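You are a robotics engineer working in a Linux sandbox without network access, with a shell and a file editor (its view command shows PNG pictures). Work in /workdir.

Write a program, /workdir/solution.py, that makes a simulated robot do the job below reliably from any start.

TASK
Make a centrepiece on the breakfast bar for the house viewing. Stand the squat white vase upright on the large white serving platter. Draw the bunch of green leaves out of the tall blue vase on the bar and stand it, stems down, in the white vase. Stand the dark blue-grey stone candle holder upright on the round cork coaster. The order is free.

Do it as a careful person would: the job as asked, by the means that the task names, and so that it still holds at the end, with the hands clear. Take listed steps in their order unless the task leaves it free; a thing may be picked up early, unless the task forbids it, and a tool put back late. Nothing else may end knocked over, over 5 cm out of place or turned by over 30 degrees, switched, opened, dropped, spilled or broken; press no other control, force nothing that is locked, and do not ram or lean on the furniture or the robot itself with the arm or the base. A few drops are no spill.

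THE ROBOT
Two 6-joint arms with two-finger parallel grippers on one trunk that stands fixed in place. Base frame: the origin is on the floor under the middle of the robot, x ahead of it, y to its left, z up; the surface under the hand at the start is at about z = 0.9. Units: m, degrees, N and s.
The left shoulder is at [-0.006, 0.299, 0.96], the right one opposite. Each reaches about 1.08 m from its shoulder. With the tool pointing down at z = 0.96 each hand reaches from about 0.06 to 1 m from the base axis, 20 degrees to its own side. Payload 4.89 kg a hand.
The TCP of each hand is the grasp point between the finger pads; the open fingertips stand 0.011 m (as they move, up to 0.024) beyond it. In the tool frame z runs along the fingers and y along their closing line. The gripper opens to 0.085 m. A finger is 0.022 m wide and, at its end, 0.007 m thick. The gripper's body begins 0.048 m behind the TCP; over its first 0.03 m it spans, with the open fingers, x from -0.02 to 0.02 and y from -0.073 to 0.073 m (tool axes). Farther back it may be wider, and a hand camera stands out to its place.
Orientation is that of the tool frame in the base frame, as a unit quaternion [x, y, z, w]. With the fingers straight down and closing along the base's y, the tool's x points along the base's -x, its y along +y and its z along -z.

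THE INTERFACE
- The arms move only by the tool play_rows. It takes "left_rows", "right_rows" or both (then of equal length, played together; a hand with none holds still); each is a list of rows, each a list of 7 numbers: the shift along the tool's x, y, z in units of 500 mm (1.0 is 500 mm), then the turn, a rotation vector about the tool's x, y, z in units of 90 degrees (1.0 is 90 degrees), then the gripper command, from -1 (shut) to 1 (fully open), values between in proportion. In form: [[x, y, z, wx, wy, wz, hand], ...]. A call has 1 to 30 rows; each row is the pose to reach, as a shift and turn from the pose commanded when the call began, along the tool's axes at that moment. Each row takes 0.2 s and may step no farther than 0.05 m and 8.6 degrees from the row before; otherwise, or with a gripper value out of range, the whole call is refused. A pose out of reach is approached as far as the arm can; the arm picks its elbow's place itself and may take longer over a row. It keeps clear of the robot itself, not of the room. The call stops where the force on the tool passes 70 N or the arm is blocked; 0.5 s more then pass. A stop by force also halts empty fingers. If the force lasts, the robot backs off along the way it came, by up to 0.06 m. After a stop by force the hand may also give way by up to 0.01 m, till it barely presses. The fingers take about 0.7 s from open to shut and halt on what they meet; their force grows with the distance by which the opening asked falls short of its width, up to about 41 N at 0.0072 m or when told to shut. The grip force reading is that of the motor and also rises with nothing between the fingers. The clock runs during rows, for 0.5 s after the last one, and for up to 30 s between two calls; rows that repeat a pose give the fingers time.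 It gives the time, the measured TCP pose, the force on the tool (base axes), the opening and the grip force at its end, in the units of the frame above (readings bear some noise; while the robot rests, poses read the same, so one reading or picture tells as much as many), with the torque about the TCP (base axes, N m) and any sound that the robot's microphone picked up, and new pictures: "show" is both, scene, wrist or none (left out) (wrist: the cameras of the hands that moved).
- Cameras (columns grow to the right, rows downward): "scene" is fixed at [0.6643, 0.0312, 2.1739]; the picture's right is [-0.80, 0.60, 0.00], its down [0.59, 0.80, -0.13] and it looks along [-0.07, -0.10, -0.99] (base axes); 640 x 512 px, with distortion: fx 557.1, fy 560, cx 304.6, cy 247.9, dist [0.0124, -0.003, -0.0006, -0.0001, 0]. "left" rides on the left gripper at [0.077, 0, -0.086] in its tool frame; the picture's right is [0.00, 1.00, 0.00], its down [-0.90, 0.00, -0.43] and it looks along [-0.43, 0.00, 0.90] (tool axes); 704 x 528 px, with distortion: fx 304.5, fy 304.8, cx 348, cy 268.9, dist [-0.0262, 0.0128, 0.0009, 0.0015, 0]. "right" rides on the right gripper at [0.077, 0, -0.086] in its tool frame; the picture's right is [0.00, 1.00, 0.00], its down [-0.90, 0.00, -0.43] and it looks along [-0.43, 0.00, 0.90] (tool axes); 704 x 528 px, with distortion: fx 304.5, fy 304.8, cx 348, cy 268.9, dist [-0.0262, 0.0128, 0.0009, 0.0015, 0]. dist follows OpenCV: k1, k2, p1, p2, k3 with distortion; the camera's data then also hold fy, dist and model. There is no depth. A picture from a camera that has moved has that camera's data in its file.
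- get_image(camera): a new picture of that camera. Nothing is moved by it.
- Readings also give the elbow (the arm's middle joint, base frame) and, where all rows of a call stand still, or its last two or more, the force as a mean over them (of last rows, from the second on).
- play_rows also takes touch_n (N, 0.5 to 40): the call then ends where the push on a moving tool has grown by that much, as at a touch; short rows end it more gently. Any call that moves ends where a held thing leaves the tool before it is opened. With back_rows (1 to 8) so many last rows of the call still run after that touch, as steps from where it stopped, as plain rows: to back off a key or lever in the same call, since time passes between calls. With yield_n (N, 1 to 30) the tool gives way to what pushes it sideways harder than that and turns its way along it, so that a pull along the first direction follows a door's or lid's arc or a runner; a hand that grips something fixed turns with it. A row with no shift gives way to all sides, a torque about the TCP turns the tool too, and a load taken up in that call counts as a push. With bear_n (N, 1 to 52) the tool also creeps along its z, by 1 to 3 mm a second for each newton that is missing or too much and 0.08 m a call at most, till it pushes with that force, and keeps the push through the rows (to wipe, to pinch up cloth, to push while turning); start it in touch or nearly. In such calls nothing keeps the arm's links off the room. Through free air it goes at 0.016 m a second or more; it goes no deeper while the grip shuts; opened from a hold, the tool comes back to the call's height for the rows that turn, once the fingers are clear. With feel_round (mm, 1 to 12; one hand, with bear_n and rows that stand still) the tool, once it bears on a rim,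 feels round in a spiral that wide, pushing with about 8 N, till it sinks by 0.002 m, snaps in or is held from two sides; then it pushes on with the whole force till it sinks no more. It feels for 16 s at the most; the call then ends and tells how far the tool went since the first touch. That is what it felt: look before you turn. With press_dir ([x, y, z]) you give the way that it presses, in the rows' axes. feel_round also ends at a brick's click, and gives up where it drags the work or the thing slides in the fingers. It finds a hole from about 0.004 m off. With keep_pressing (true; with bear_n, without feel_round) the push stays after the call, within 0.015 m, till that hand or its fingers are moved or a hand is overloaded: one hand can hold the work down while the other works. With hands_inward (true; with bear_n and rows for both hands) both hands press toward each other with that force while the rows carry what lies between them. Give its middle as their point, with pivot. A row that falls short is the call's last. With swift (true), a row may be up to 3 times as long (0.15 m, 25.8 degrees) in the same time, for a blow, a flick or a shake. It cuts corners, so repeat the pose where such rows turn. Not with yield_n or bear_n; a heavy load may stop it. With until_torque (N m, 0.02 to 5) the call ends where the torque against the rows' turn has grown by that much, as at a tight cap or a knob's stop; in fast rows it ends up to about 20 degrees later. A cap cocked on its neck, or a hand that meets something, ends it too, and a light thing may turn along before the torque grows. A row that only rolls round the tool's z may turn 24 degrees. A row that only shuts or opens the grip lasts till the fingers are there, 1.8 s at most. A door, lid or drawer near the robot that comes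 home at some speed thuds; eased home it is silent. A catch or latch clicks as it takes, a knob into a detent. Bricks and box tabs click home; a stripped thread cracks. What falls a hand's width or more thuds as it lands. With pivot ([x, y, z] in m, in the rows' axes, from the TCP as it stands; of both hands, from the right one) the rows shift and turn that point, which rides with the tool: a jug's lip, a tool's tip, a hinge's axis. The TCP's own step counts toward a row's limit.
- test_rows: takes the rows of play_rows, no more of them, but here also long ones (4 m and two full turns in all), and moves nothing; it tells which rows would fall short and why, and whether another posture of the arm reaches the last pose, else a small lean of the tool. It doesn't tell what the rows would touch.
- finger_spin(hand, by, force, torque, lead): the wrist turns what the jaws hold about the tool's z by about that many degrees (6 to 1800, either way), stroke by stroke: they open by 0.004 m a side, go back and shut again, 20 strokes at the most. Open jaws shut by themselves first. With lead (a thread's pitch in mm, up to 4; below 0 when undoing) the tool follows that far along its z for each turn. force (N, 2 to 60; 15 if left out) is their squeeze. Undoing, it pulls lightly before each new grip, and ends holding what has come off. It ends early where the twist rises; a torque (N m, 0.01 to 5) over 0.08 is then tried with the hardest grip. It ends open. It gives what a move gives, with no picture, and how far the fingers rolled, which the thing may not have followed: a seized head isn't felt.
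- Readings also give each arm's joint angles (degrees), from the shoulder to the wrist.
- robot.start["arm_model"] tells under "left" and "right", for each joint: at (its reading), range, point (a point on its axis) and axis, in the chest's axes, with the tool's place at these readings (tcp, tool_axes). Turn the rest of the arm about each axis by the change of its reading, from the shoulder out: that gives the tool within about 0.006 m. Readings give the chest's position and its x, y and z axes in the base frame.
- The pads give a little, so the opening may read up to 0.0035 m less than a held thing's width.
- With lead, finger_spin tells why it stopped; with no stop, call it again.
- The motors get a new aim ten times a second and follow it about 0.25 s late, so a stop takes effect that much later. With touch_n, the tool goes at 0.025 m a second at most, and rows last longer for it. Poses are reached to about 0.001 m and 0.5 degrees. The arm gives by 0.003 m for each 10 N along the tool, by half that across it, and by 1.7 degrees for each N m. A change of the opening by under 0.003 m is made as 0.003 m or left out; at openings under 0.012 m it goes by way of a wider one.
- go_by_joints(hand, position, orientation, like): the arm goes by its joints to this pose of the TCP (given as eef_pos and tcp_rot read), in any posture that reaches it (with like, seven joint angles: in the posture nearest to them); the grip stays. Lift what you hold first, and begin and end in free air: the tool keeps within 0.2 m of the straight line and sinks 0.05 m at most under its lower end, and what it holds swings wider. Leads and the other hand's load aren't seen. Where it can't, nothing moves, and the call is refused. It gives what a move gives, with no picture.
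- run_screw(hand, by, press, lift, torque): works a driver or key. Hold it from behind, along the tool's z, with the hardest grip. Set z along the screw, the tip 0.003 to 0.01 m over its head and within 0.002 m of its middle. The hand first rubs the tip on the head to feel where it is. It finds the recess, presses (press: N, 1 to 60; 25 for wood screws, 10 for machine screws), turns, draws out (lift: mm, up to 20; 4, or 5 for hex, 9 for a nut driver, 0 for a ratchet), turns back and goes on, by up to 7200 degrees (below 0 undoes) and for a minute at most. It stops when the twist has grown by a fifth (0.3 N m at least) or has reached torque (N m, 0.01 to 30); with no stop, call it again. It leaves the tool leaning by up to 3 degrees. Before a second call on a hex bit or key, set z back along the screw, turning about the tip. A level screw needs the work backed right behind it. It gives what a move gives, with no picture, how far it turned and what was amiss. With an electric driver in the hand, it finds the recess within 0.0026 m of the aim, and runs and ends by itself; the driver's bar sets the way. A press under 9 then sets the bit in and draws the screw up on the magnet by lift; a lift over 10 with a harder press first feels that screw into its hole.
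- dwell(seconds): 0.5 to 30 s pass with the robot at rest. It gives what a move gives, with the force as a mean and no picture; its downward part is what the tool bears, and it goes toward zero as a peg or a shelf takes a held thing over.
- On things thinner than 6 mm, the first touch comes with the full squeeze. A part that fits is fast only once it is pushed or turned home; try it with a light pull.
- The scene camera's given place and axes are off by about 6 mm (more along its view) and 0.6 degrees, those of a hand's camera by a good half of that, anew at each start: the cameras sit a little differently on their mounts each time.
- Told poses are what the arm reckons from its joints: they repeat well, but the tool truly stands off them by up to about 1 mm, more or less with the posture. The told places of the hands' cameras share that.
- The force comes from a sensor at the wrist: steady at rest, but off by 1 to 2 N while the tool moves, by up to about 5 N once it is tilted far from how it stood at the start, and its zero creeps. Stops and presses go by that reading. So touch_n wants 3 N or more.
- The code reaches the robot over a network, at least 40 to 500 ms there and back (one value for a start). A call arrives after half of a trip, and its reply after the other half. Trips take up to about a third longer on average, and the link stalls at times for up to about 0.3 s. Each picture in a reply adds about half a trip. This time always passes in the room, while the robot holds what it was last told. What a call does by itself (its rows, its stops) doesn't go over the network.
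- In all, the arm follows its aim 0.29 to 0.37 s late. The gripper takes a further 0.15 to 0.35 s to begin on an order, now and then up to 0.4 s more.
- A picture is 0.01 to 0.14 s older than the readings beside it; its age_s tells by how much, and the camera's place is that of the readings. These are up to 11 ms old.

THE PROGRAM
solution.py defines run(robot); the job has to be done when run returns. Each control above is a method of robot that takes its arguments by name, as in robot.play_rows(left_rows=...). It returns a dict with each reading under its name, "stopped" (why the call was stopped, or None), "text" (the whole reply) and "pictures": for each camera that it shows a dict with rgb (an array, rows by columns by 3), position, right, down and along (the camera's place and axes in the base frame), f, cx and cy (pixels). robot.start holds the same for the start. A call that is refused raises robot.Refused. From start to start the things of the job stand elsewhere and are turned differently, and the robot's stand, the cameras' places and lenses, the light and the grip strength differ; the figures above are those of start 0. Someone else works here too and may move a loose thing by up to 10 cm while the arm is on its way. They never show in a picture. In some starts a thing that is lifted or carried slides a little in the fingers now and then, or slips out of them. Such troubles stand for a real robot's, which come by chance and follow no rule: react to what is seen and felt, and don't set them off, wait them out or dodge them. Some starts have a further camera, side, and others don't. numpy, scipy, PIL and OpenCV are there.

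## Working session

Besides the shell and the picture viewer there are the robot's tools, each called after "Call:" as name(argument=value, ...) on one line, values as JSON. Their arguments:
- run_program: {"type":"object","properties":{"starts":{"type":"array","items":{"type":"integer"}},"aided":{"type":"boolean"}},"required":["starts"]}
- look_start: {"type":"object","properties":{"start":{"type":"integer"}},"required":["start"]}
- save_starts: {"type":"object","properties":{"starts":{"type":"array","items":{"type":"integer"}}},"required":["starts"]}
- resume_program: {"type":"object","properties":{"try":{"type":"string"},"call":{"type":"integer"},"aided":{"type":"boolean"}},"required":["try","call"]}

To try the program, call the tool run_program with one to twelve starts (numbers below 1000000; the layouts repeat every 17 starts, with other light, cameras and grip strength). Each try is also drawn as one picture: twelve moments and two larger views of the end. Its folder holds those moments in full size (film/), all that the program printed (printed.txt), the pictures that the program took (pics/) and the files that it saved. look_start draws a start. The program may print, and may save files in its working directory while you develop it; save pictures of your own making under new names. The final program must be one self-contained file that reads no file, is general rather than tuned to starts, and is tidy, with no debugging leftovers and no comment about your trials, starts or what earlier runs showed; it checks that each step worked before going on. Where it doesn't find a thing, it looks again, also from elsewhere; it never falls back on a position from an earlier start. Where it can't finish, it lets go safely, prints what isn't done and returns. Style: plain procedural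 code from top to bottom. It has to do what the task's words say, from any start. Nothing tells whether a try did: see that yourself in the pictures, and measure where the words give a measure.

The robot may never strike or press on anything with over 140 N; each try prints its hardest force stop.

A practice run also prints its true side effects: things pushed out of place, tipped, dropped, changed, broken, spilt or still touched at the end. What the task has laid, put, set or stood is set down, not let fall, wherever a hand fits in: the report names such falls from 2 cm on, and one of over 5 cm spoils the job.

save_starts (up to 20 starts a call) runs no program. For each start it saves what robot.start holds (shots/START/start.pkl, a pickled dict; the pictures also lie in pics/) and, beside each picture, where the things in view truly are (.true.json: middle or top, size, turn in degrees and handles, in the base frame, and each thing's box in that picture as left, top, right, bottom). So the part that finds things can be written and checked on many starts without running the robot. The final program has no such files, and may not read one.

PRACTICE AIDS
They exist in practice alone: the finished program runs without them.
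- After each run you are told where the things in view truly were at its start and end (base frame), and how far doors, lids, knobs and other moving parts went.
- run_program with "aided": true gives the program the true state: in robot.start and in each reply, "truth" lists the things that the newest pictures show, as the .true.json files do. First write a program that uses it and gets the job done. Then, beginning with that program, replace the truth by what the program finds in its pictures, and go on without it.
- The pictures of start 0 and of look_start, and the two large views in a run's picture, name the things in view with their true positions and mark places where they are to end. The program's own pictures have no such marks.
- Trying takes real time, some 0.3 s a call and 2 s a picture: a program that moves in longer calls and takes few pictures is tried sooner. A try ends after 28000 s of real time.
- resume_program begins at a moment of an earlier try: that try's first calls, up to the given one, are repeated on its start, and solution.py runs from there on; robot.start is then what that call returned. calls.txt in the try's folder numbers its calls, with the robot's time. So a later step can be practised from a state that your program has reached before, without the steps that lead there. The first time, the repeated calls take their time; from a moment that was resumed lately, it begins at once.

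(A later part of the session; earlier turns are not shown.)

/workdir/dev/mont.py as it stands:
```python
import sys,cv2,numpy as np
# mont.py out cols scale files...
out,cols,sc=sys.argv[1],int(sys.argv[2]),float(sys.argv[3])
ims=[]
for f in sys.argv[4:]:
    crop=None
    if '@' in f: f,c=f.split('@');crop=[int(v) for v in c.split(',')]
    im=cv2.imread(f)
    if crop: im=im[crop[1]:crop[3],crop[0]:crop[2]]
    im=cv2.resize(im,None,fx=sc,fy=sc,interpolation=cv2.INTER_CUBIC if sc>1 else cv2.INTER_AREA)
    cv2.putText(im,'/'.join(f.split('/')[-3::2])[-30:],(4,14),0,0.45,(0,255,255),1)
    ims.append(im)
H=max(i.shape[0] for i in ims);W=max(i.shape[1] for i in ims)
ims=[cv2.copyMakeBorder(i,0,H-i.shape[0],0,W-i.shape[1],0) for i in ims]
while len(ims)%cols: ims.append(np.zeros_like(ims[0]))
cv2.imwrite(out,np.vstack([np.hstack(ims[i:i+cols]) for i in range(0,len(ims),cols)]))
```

View /workdir/dev/m.png

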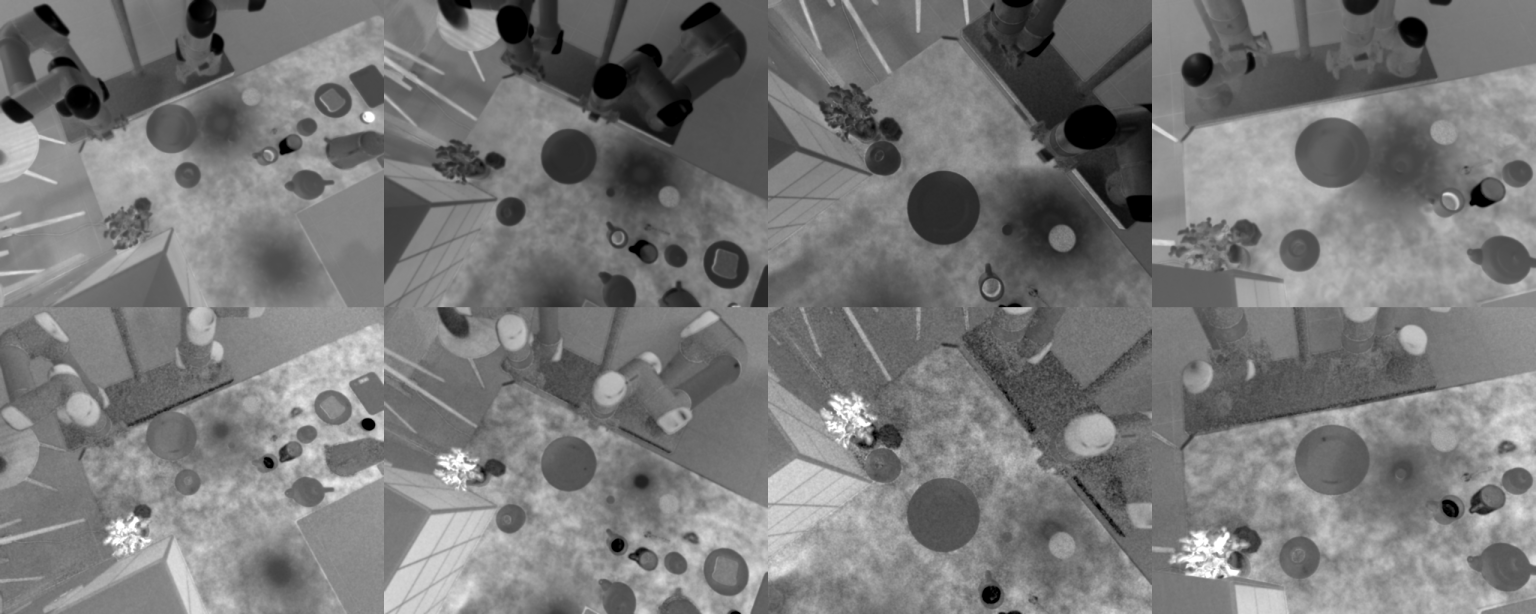

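```bash
cd /workdir && ls dev dev/parts runs | head -100 && cat dev/parts/a_head.py dev/parts/b_plan.py
```

```text
dev:
e1.py
ids.py
lib0.py
lib_dev.py
load.py
m.png
m0.png
m1.png
m2.png
mont.py
parts
t1.py
t2.py
t3.py
t4.py
tab.py

dev/parts:
a_head.py
b_plan.py
c_move.py
d_see.py
x_aided.py
z_wrap.py

runs:
002_start4
003_start4
004_start1
004_start2
004_start3
004_start4
004_start5
004_start6
005_start0
005_start11
006_start1
006_start10
006_start12
006_start14
006_start2
006_start3
006_start5
006_start7
006_start8
006_start9
007_start14
007_start15
007_start18
007_start19
007_start20
007_start22
007_start24
007_start25
007_start26
007_start27
007_start29
007_start31
"""Make a centrepiece: white vase on the platter, candle holder on the coaster, leaves into the white vase."""
import cv2
import numpy as np
from scipy.spatial.transform import Rotation

BAR = 0.9
UP = np.array([0.0, 0.0, 1.0])
SIDE = {"left": 1, "right": -1}
OTHER = {"left": "right", "right": "left"}
UPPER_ARM, FOREARM, WRIST_OFFSET, WRIST_LINK, HAND_LINK = 0.425, 0.392, 0.134, 0.1, 0.242
CAMERA_IN_TOOL = np.array([0.077, 0.0, -0.086])

state = {}


class Trouble(Exception):
    """A step did not go as planned."""


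# ---------------------------------------------------------------- geometry and path planning

def norm(v):
    return np.linalg.norm(v, axis=-1)


def unit(v):
    v = np.asarray(v, float)
    return v / np.maximum(norm(v), 1e-9)[..., None]


def heading(yaw):
    return np.array([np.cos(np.radians(yaw)), np.sin(np.radians(yaw)), 0.0])


def bearing(v):
    return np.degrees(np.arctan2(v[1], v[0]))


def spin(degrees):
    return Rotation.from_euler("z", degrees, degrees=True).as_matrix()


def tool_frame(yaw, pitch, camera_on_top=False):
    """Tool axes with the fingers pointing along yaw, pitch degrees below level, and closing level."""
    c, s = np.cos(np.radians(pitch)), np.sin(np.radians(pitch))
    z = c * heading(yaw) - s * UP
    x = (s * heading(yaw) + c * UP) * (1 if camera_on_top else -1)
    return np.column_stack([x, np.cross(z, x), z])


def sample_path(poses, step, turn):
    """Positions and orientations along straight legs through the poses, the first one included."""
    places, frames = [poses[0][0][None]], [poses[0][1][None]]
    for (p0, r0), (p1, r1) in zip(poses, poses[1:]):
        twist = Rotation.from_matrix(r0.T @ r1).as_rotvec()
        count = int(max(1, np.ceil(norm(p1 - p0) / step), np.ceil(np.degrees(norm(twist)) / turn)))
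        t = np.arange(1, count + 1)[:, None] / count
        places.append(p0 + t * (p1 - p0))
        frames.append(r0 @ Rotation.from_rotvec(t * twist).as_matrix())
    return np.concatenate(places), np.concatenate(frames)


def solve_arm(hand, places, frames, flipped):
    """Joint angles, their least margin to a limit or singularity (degrees) and balls that cover the arm."""
    side, base = SIDE[hand], state["shoulder"][hand]
    x, z = frames[:, :, 0], frames[:, :, 2]
    wrist = places - HAND_LINK * z
    out = wrist - base
    radius = np.maximum(norm(out[:, :2]), WRIST_OFFSET + 1e-6)
    swing = np.arctan2(out[:, 1], out[:, 0]) + side * np.arcsin(WRIST_OFFSET / radius)
    ahead = np.column_stack([np.cos(swing), np.sin(swing), 0 * swing])
    across = np.cross(UP, ahead)
    inward = -side * across
    sign = -1 if flipped else 1
    link = sign * unit(np.cross(z, across))
    knuckle = wrist - WRIST_LINK * link
    r, h = np.sum((knuckle - base) * ahead, 1), knuckle[:, 2] - base[2]
    bend = np.arccos(np.clip((r * r + h * h - UPPER_ARM ** 2 - FOREARM ** 2) / (2 * UPPER_ARM * FOREARM), -1, 1))
    lean = np.arctan2(r, h) - np.arctan2(FOREARM * np.sin(bend), UPPER_ARM + FOREARM * np.cos(bend))
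    nod = (lean + bend - np.arctan2(-link[:, 2], np.sum(link * ahead, 1)) + 1.33) % (2 * np.pi) - 1.33
    wag = sign * np.arccos(np.clip(np.sum(z * inward, 1), -1, 1))
    roll = side * np.arctan2(np.sum(np.cross(link, x) * z, 1), -np.sum(link * x, 1))
    q = np.degrees(np.column_stack([-side * swing, lean, bend, nod, wag, roll]))
    low = [-48, -60, 12, -63, -165 if flipped else 14, -172]
    high = [120, 100, 150, 270, -14 if flipped else 165, 172]
    margin = np.minimum(np.minimum(q - low, high - q).min(1), (radius - 0.18) * 500)
    elbow = base + UPPER_ARM * (np.sin(lean)[:, None] * ahead + np.cos(lean)[:, None] * UP)
    fore_end = knuckle - (WRIST_OFFSET - 0.007) * inward
    balls = [(base + t * (elbow - base) + 0.138 * inward, 0.06) for t in (0.2, 0.4, 0.6, 0.8, 1.0)]
    balls += [(elbow + t * (fore_end - elbow), 0.06 if t in (0, 1) else 0.048) for t in (0, 0.2, 0.4, 0.6, 0.8, 1)]
    balls += [((fore_end + knuckle) / 2, 0.045), (knuckle - 0.015 * link, 0.055), ((knuckle + wrist) / 2, 0.045)]
    balls += [(wrist + along * z, size) for along, size in ((-0.015, 0.055), (0.05, 0.047), (0.1, 0.047), (0.14, 0.045))]
    return q, margin, np.stack([b[0] for b in balls], 1), np.array([b[1] for b in balls])


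HAND_BALLS = np.array(
    [[0, s * y, z, r] for s in (-1, 1)
     for y, z, r in ((0.046, 0.003, 0.011), (0.048, -0.018, 0.013), (0.054, -0.04, 0.02), (0.05, -0.068, 0.025))]
    + [[0, 0, -0.073, 0.025], [0.082, 0, -0.096, 0.027], [0.05, 0, -0.11, 0.02], [-0.052, 0, -0.105, 0.022]])


def hand_balls(places, frames, load=None):
    balls = HAND_BALLS if load is None else np.vstack([HAND_BALLS, load])
    return places[:, None] + np.einsum("nij,bj->nbi", frames, balls[:, :3]), balls[:, 3]


def gap_to_room(centres, radii, posts):
    """Least distance of the balls from upright cylinders (x, y, radius, bottom, top) and from the wall."""
    flat = norm(centres[..., None, :2] - posts[:, :2]) - posts[:, 2]
    high = np.maximum(posts[:, 3] - centres[..., None, 2], centres[..., None, 2] - posts[:, 4])
    gaps = (np.hypot(np.maximum(flat, 0), np.maximum(high, 0)) + np.minimum(np.maximum(flat, high), 0)).min(-1)
    beyond = (centres[..., :2] - state["wall corner"]) * [-1, 1]
    wall = norm(np.maximum(beyond, 0)) + np.minimum(beyond.max(-1), 0)
    return (np.minimum(gaps, wall) - radii).min()


def clearance(hand, poses, posts, load=None, flipped=None):
    """How far arm, hand and load stay from everything along the poses (-1 if out of reach), and the joint margin."""
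    places, frames = sample_path(poses, 0.025, 6)
    q, margin, arm, arm_radii = solve_arm(hand, places, frames, is_flipped(hand) if flipped is None else flipped)
    if margin.min() < 0 or np.abs(np.diff(q, axis=0)).max(initial=0) > 35:
        return -1.0, -1.0
    tool, tool_radii = hand_balls(places, frames, load)
    centres, radii = np.concatenate([arm, tool], 1), np.concatenate([arm_radii, tool_radii])
    other, other_radii = whole_arm(OTHER[hand])
    own = len(arm_radii) + len(HAND_BALLS)
    return min(gap_to_room(centres, radii, posts),
               (centres[:, :own, 2] - radii[:own]).min() - BAR + 0.02,
               (norm(centres[:, :, None] - other) - radii[:, None] - other_radii).min() - 0.02,
               (norm(centres[:, 14:, None] - arm[:, None, :5]) - radii[14:, None] - arm_radii[:5]).min(),
               (norm(tool[:, :, None] - arm[:, None, 5:11]) - tool_radii[:, None] - arm_radii[5:11]).min() + 0.01,
               ), margin.min()


def whole_arm(hand):
    place, frame = pose(hand)
    _, _, arm, arm_radii = solve_arm(hand, place[None], frame[None], is_flipped(hand))
    tool, tool_radii = hand_balls(place[None], frame[None], state["load"][hand])
    return np.concatenate([arm[0], tool[0]]), np.concatenate([arm_radii, tool_radii])


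def halfway(r0, r1, t=0.5):
    return r0 @ Rotation.from_rotvec(t * Rotation.from_matrix(r0.T @ r1).as_rotvec()).as_matrix()


def find_route(hand, start, goal, posts, load=None, rises=(0, 0.08, 0.16, 0.26), want=0.03):
    """The first of some simple routes that keeps clear, else the one that comes nearest to it, else None."""
    want = min([want] + [clearance(hand, [end], posts, load)[0] - 0.003 for end in (start, goal)])
    if want < -0.02:
        return None
    detours = [np.zeros(3)] + [size * heading(yaw) for size in (0.07, 0.15, 0.25) for yaw in range(0, 360, 45)]
    best, best_gap = None, min(0.008, want - 0.004)
    for rise in rises:
        ends = [(np.append(p[:2], max(start[0][2], goal[0][2]) + rise), r) for p, r in (start, goal)]
        for detour in detours:
            for along, turned in ((0.5, 0.5), (0, 0), (1, 1), (0.5, 0), (0.5, 1)):
                first, second = ends if rise else (start, goal)
                via = first[0] + along * (second[0] - first[0]) + detour, halfway(start[1], goal[1], turned)
                for route in [[start, via, goal]] + [[start, first, via, second, goal]] * (rise > 0):
                    gap = clearance(hand, route, posts, load)[0]
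                    if gap >= want:
                        return route
                    if gap > best_gap:
                        best, best_gap = route, gap
    return best
```

```bash
cd /workdir && cat dev/parts/c_move.py dev/parts/d_see.py dev/parts/x_aided.py dev/parts/z_wrap.py dev/load.py
```

```text
# ---------------------------------------------------------------- moving

def pose(hand):
    now = state["now"]
    return np.array(now[hand + "_eef_pos"], float), Rotation.from_quat(now[hand + "_tcp_rot"]).as_matrix()


def is_flipped(hand):
    """Whether the wrist is in its second posture, the one that holds a level hand with the camera on top."""
    return state["now"][hand + "_joint angles"][5] < 0


def opening(hand):
    return state["now"][hand + "_width"]


def play(hand, poses, step=0.04, turn=7, **options):
    """Move through the poses, easing in and out. Returns why the move was stopped, or None."""
    places, frames = sample_path([pose(hand)] + poses, step / 4, turn / 4)
    last, marks = len(places) - 1, [0]
    while marks[-1] < last:
        marks.append(marks[-1] + min(4, len(marks) + 1, max(1, (last - marks[-1] + 1) // 2)))
    for first in range(0, len(marks) - 1, 30):
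        p0, r0 = places[marks[first]], frames[marks[first]]
        part = marks[first + 1:first + 31]
        rows = np.column_stack([(places[part] - p0) @ r0 / 0.5,
                                Rotation.from_matrix(r0.T @ frames[part]).as_rotvec() / (np.pi / 2),
                                np.full(len(part), state["grip"][hand])])
        state["now"] = state["robot"].play_rows(**{hand + "_rows": rows.tolist()}, **options)
        if state["now"]["stopped"]:
            return state["now"]["stopped"]
    return None


def move(hand, poses, **options):
    """Move through the poses and make sure that the hand got there."""
    stopped = play(hand, poses, **options)
    if stopped:
        raise Trouble(f"the {hand} hand was stopped: {stopped}")
    if norm(pose(hand)[0] - poses[-1][0]) > 0.01:
        raise Trouble(f"the {hand} hand fell short")


def set_grip(hand, *commands):
    state["grip"][hand] = commands[-1]
    state["now"] = state["robot"].play_rows(**{hand + "_rows": [[0, 0, 0, 0, 0, 0, c] for c in commands]})


def travel(hand, goal, posts):
    """Take the empty hand to a pose by a clear route."""
    route = find_route(hand, pose(hand), goal, posts)
    if route is None:
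        raise Trouble(f"no clear route for the {hand} hand")
    move(hand, route[1:])


def rest_pose(hand, flipped):
    if flipped:
        return np.array([0.5, 0.48 * SIDE[hand], 1.4]), tool_frame(25 * SIDE[hand], 0, True)
    return np.array([0.36, 0.42 * SIDE[hand], 1.38]), tool_frame(0, 90)


def change_posture(hand, flipped):
    place, frame = rest_pose(hand, flipped)
    q = solve_arm(hand, place[None], frame[None], flipped)[0][0]
    state["now"] = state["robot"].go_by_joints(hand=hand, position=place.tolist(), like=np.insert(q, 2, 0).tolist(),
                                               orientation=Rotation.from_matrix(frame).as_quat().tolist())


# ---------------------------------------------------------------- seeing

def project(picture, points):
    """Pixels of points; those behind the camera land outside the picture."""
    local = (points - picture["position"]) @ np.array([picture["right"], picture["down"], picture["along"]]).T
    x, y = np.moveaxis(np.clip(local[..., :2] / np.maximum(local[..., 2:], 1e-3), -2, 2), -1, 0)
    k1, k2, p1, p2, k3 = picture.get("dist", np.zeros(5))
    r = x * x + y * y
    gain = 1 + r * (k1 + r * (k2 + r * k3))
    return np.stack([picture["cx"] + picture["f"] * (x * gain + 2 * p1 * x * y + p2 * (r + 2 * x * x)),
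                     picture["cy"] + picture.get("fy", picture["f"]) * (y * gain + p1 * (r + 2 * y * y) + 2 * p2 * x * y)], -1)


def sample(image, pixels):
    grid = np.atleast_3d(pixels.T).T.astype(np.float32)
    return cv2.remap(image, grid, None, cv2.INTER_LINEAR, borderMode=cv2.BORDER_REPLICATE)


def in_frame(picture, pixels):
    return ((pixels > 3) & (pixels < np.array(picture["rgb"].shape[1::-1]) - 4)).all(-1)


def tones(rgb):
    """Brightness, warmth and greenness of each pixel, as logarithms, so that light and colour cast only shift them."""
    r, g, b = np.moveaxis(np.log(cv2.GaussianBlur(rgb.astype(np.float32), (0, 0), 1.0) + 10), -1, 0)
    return np.stack([(r + g + b) / 3, r - b, g - (r + b) / 2], -1)


def grid(low, high, step):
    xs, ys = np.meshgrid(np.arange(low[0], high[0] + 1e-9, step), np.arange(low[1], high[1] + 1e-9, step))
    return np.column_stack([xs.ravel(), ys.ravel(), np.zeros(xs.size)])

NAMES={'vase':'squat vase','holder':'stone candle holder','platter':'serving platter','coaster':'coaster','bunch':'leaf bunch','tall':'tall vase'}
POSTS={'vase':[(0.059,0,0.105),(0.045,0,0.12),(0.028,0,0.176)],'holder':[(0.038,0,0.124)],'platter':[(0.135,0,0.024)],'tall':[(0.05,0,0.226)],'coaster':[(0.05,0,0.006)]}
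BALLS={'vase':[(0.055,0.055),(0.07,0.059),(0.15,0.029)],'holder':[(0.035,0.038),(0.09,0.036)]}
GRIP={'vase':0.16,'holder':0.097}
def see():
    r=state['robot'].get_image(camera='scene')
    for t in r['truth']:
        for k,n in NAMES.items():
            if t['name']==n and 'centre' in t: state['at'][k]=np.array(t['centre'][:2]+[t['foot_top_z'][0]]);state['t'][k]=t
def posts(*skip):
    out=[(-0.1,0,0.03,0,3)]
    for k,p in state['at'].items():
        if k in skip: continue
        if k=='bunch': out+=[(p[0]+0.005,p[1]-0.005,0.07,p[2]+0.22,p[2]+0.245),(p[0]+0.005,p[1]-0.005,0.098,p[2]+0.245,p[2]+0.37)]
        else: out+=[(p[0],p[1],r,p[2]+a,p[2]+b) for r,a,b in POSTS[k]]
    return np.array(out)
def back(ps,d): return ps[0]-d*ps[1][:,2],ps[1]
def raised(ps,d): return ps[0]+d*UP,ps[1]
def score(g,m): return min(g,0.04)/0.01+min(m,30)/10
def out_of(g): return g[0]+0.035*UP-0.05*unit(g[1][:,2]*[1,1,0]),g[1]
def plan(name,target):
    at=state['at'];P=posts(name);P2=posts(name,target)
    options=[]
    for hand in ['left','right']:
        for pitch in (30,37,45,55):
            picks=[];puts=[]
            for yaw in range(-180,180,10):
                g=(at[name]+GRIP[name]*UP,tool_frame(yaw,pitch))
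                gap,m=clearance(hand,[back(g,0.12),g,raised(g,0.012),out_of(g)],P)
                if gap>0.004: picks.append((score(gap,m),yaw,g,gap))
                g=(np.append(at[target][:2],BAR+0.006+GRIP[name]),tool_frame(yaw,pitch))
                gap,m=clearance(hand,[raised(g,0.03),g,back(g,0.12)],P2)
                if gap>0.004: puts.append((score(gap,m),yaw,g,gap))
            for a in picks:
                for b in puts:
                    options.append((min(a[0],b[0])+0.3*(a[0]+b[0])-abs((a[1]-b[1]+180)%360-180)/100-abs(pitch-45)/30,hand,pitch,a,b))
    options.sort(key=lambda o:-o[0])
    for sc,hand,pitch,a,b in options[:8]:
        g,e=a[2],b[2]
        load=np.array([[*(g[1].T@((h-GRIP[name])*UP)),r] for h,r in BALLS[name]])
        route=find_route(hand,out_of(g),raised(e,0.03),posts(name,'platter','coaster'),load,rises=(0,))
        if route: return hand,pitch,a,b,route
def carry(name,target):
    see();at=state['at']
    if state['t'][name]['tilt']>10: raise Trouble('tipped')
    pl=plan(name,target)
    if not pl: raise Trouble('no plan')
    hand,pitch,a,b,route=pl;g,e=a[2],b[2]
    log('plan',name,hand,pitch,a[1],round(a[3],3),b[1],round(b[3],3),route[1][0].round(2))
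    travel(hand,back(g,0.12),posts())
    state['robot'].get_image(camera=hand)
    old=at[name].copy();oldt=at[target].copy();see()
    if norm(old-at[name])>0.003 or norm(oldt-at[target])>0.01:
        log('MOVED');state['robot'].dwell(seconds=4);return carry(name,target)
    move(hand,[back(g,0.06)],step=0.025,show='wrist')
    move(hand,[g],step=0.02)
    set_grip(hand,-1,-1)
    try:
        move(hand,[raised(g,0.012),out_of(g)],step=0.015,show='wrist')
        move(hand,route[1:],step=0.025,turn=5,show='wrist')
        old=at[target].copy();see()
        if norm(old-at[target])>0.005: log('TMOVED');state['robot'].dwell(seconds=4);see()
        e=(np.append(at[target][:2],e[0][2]),e[1])
        move(hand,[raised(e,0.02)],step=0.02,show='wrist')
    except Trouble as t:
        log('SLIP',t);set_grip(hand,1,1);move(hand,[back(raised(pose(hand),0.05),0.08)],show='wrist');return carry(name,target)
    play(hand,[raised(e,-0.012)],step=0.01,touch_n=3)
    set_grip(hand,1,1)
    move(hand,[back(pose(hand),0.12)],step=0.025,show='wrist')
    travel(hand,rest_pose(hand,False),posts())
    see()
def run(robot):
    d=robot.start
    state.update(robot=robot,now=d,shoulder={h:np.array(d['chest position'])+d['arm_model'][h]['point'][0] for h in SIDE},load={'left':None,'right':None},grip={'left':1,'right':1},at={},t={})
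    see()
    at=state['at']
    at['tall']=at['bunch']+[0.008,-0.011,-0.006]
    state['wall corner']=at['tall'][:2]+[0.077,0.156]
    try:
        travel('right',rest_pose('right',False),posts())
        pl=plan('holder','coaster')
        if pl and min(pl[2][3],pl[3][3])>0.015: carry('holder','coaster');carry('vase','platter')
        else:
            carry('vase','platter')
            if plan('holder','coaster'): carry('holder','coaster')
            else: log('NOHOLDER')
        change_posture('right',True)
        R=tool_frame(-15,0,True);g=(at['tall']+0.241*UP,R)
        travel('right',back(g,0.17),posts())
        state['robot'].get_image(camera='right');see()
        move('right',[back(g,0.09)],show='wrist')
        play('right',[back(g,0.02)],touch_n=3)
        set_grip('right',-1,-1,-1)
        g=pose('right')
        move('right',[raised(g,0.03),(g[0]+[-0.02,0,0.15],R),(g[0]+[-0.02,0,0.26],R)],step=0.02,show='wrist')
        see()
        yaw=bearing(at['vase']-state['shoulder']['right'])-10
        R=tool_frame(yaw,0,True);e=(np.append(at['vase'][:2],1.36)-0.03*R[:,2],R)
        move('right',[(g[0]+[-0.1,0.05,0.26],g[1]),raised(e,0.04),e],step=0.025,turn=5,show='both')
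        see()
        mouth=at['vase']+0.176*UP
        views=[]
        for yaw in range(-170,30,10):
            R=tool_frame(yaw,35);v=(mouth+0.1*UP-0.28*heading(yaw)-R@CAMERA_IN_TOOL,R)
            gap,m=clearance('left',[v],posts())
            if gap>0.015: views.append((score(gap,m),yaw,v))
        pairs=sorted([(min(a[0],b[0])-abs(abs(a[1]-b[1])-70)/30,a[1],b[1],a[2],b[2]) for a in views for b in views if 50<=a[1]-b[1]<=100],key=lambda o:-o[0])
        log('views',[(round(v[0],1),v[1]) for v in views],pairs[0][1:3])
        for v in pairs[0][3:]:
            travel('left',v,posts());state['robot'].get_image(camera='left')
    except Trouble as e: log('TROUBLE',e);state['robot'].dwell(seconds=2);see();state['robot'].get_image(camera='left');state['robot'].get_image(camera='right')

import time as _time, pickle as _pickle
_LOG=open('log.txt','w')
def log(*a): print(*a,file=_LOG,flush=True)
class _Proxy:
    def __init__(s,r): s.r=r;s.start=r.start;s.Refused=r.Refused;s.n=0;s.t={};s.note(r.start)
    def note(s,r):
        for t in r.get('truth',[]):
            if 'centre' in t:
                v=(t['centre'],t['yaw'],t['tilt'])
                if s.t.get(t['name'])!=v: s.t[t['name']]=v;log('      true',t['name'],*v,t['foot_top_z'][0])
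    def __getattr__(s,name):
        def f(**k):
            s.n+=1
            try: r=getattr(s.r,name)(**k)
            except Exception as e: log(s.n,name,'EXC',e);raise
            h=k.get('hand') or ('left' if 'left_rows' in k else 'right' if 'right_rows' in k else None)
            if name=='get_image': log(s.n,name,k['camera'])
            elif h and h+'_eef_pos' in r:
                extra=[l for l in r['text'].split('\n') if not l.startswith(('left','right','time','chest'))]
                log(s.n,round(r['time_s'],1),name[:4],h,len(k.get(h+'_rows',[])),r[h+'_eef_pos'],'F',r[h+'_ft_force'],'w',r[h+'_width'],r[h+'_grip_force'],k.get('show',''),'touch' if 'touch_n' in k else '',' '.join(extra)[:200])
            else: log(s.n,name,r.get('text','')[:200])
            s.note(r)
            return r
        return f
_run=run
def run(robot):
    _run(_Proxy(robot))
    log('cpu',_time.process_time())
import pickle,json,glob,sys,time
def parts(*ns): return ''.join(open(f'/workdir/dev/parts/{n}.py').read() for n in ns)
NAMES={'vase':'squat vase','holder':'stone candle holder','platter':'serving platter','coaster':'coaster','bunch':'leaf bunch','tall':'tall vase'}
def shot(s):
    import numpy as np
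    d=pickle.load(open(f'/workdir/shots/{s}/start.pkl','rb'));T={}
    for t in json.load(open(f'/workdir/shots/{s}/pics/000_scene.true.json'))['things']:
        for k,n in NAMES.items():
            if t['name']==n: T[k]=np.array(t['centre'][:2]+[t['foot_top_z'][0]])
    T['tall']=T['bunch']+[0.008,-0.011,-0.006]
    return d,T
```

View /workdir/start0/pics/000_scene.png

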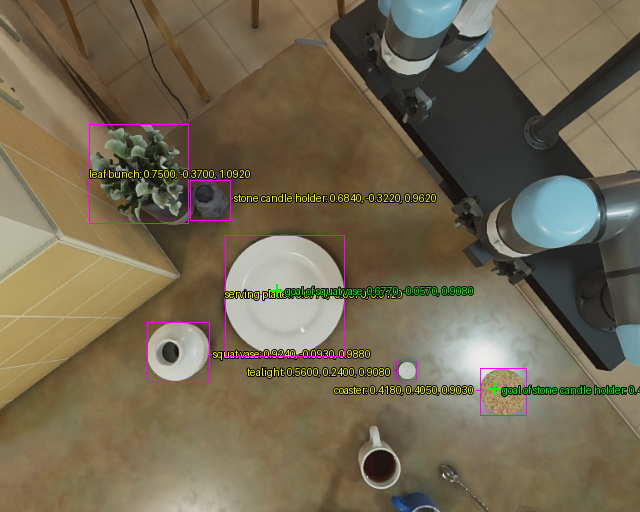

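```bash
cd /workdir && ls runs/003_start4/pics runs/007_start29/pics | grep png; cat runs/007_start29/log.txt | head -50; python3 dev/mont.py dev/m.png 5 0.6 shots/{0..16}/pics/000_scene.png
```

```text
000_left.png
000_right.png
000_scene.png
004_right.png
005_right.png
007_right.png
008_right.png
009_right.png
011_right.png
011_scene.png
012_right.png
012_scene.png
014_left.png
015_left.png
017_left.png
018_right.png
019_left.png
000_left.png
000_right.png
000_scene.png
001_scene.png
003_scene.png
005_left.png
006_scene.png
007_left.png
011_left.png
012_left.png
014_scene.png
015_left.png
019_left.png
022_scene.png
023_scene.png
025_right.png
026_scene.png
027_right.png
031_right.png
032_right.png
034_right.png
      true stone candle holder [0.684, -0.322, 0.962] -68.0 0 0.9
      true coaster [0.443, 0.483, 0.903] -94.0 0 0.9
      true squat vase [0.768, -0.24, 0.988] -90.0 0 0.9
      true serving platter [0.59, 0.022, 0.912] 71.0 0 0.9
      true leaf bunch [0.75, -0.37, 1.092] -90.0 1 0.906
      true tealight [0.56, 0.24, 0.908] -90.0 0 0.9
1 get_image scene
2 2.7 play right 8 [0.36, -0.4198, 1.3803] F [0.5, 0.2, -0.4] w 0.0853 0.0   
3 get_image scene
plan vase left 30 -30 0.034 0 0.062 [ 0.66 -0.1   1.1 ]
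4 8.0 play left 14 [0.6782, -0.1874, 1.1198] F [-0.7, -1.7, 0.2] w 0.0853 0.1   
      true tall vase [0.758, -0.381, 1.013] -90.0 0 0.9
5 get_image left
6 get_image scene
7 10.4 play left 5 [0.7231, -0.2142, 1.0903] F [0.0, -2.0, 0.7] w 0.0853 0.2 wrist  
8 12.4 play left 5 [0.768, -0.2405, 1.0602] F [0.2, -2.2, 0.5] w 0.0853 0.0   
9 14.9 play left 2 [0.768, -0.2401, 1.0603] F [-0.1, -1.1, 0.3] w 0.0548 37.5   
10 17.1 play left 7 [0.7245, -0.2157, 1.0951] F [0.9, -2.5, -4.5] w 0.0548 37.4 wrist  
      true squat vase [0.724, -0.215, 1.023] -90.0 1 0.934
11 20.7 play left 13 [0.5901, 0.0216, 1.0951] F [0.4, -1.6, -5.4] w 0.0548 37.4 wrist  
      true squat vase [0.589, 0.021, 1.023] -60.0 1 0.934
      true mug [0.72, 0.33, 0.947] -120.0 0 0.9
12 get_image scene
      true squat vase [0.59, 0.022, 1.023] -60.0 0 0.934
13 22.4 play left 2 [0.5902, 0.0223, 1.0866] F [1.0, -2.8, -4.7] w 0.0548 37.4 wrist  
      true squat vase [0.59, 0.023, 1.014] -60.0 0 0.926
14 24.5 play left 6 [0.5899, 0.0223, 1.0655] F [1.7, -2.2, -2.9] w 0.0548 36.9  touch stopped in row 5 (left hand): the force on the tool changed by as much as was asked; the commanded pose now lies on the row's line, as far along as the tool got
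      true squat vase [0.59, 0.023, 0.993] -60.0 0 0.905
15 26.4 play left 2 [0.5899, 0.0224, 1.0655] F [0.8, -1.9, -0.3] w 0.0853 0.0   
      true squat vase [0.589, 0.023, 0.993] -60.0 0 0.905
16 28.6 play left 7 [0.4865, 0.0227, 1.1253] F [1.4, -2.0, -1.0] w 0.0853 0.1 wrist  
17 32.6 play left 15 [0.3607, 0.4199, 1.3802] F [0.9, -1.1, -0.3] w 0.0853 0.1   
18 get_image scene
19 get_image scene
plan holder right 37 -40 0.035 60 0.069 [ 0.44 -0.01  1.03]
20 38.2 play right 13 [0.6102, -0.2605, 1.0694] F [-2.7, 0.5, -1.6] w 0.0853 0.0   
21 get_image right
22 get_image scene
23 40.6 play right 5 [0.6474, -0.2906, 1.0328] F [-2.6, 1.1, -1.7] w 0.0853 0.0 wrist  
24 42.8 play right 6 [0.6845, -0.3223, 0.9974] F [-3.0, 0.9, -1.8] w 0.0853 0.1   
25 45.1 play right 2 [0.6845, -0.3223, 0.9975] F [-2.8, 0.8, -2.0] w 0.0672 36.9   
26 47.4 play right 7 [0.6459, -0.2901, 1.0317] F [-2.1, 1.0, -8.2] w 0.0672 37.6 wrist  
      true stone candle holder [0.646, -0.289, 0.996] -68.0 0 0.934
27 54.3 play right 30 [0.4415, 0.3711, 1.0356] F [-1.1, 0.0, -4.2] w 0.0672 37.9 wrist  
      true stone candle holder [0.441, 0.371, 1.0] 21.0 0 0.938
      true teaspoon [0.615, 0.51, 0.907] -82.0 0 0.9
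      true mug [0.73, 0.47, 0.947] -70.0 0 0.9
      true sugar bowl lid [0.68, 0.62, 0.976] -90.0 0 0.958
      true sugar bowl [0.68, 0.62, 0.932] -90.0 0 0.9
28 56.5 play right 6 [0.4427, 0.4832, 1.0356] F [-0.9, -0.1, -4.3] w 0.0672 37.5 wrist  
```

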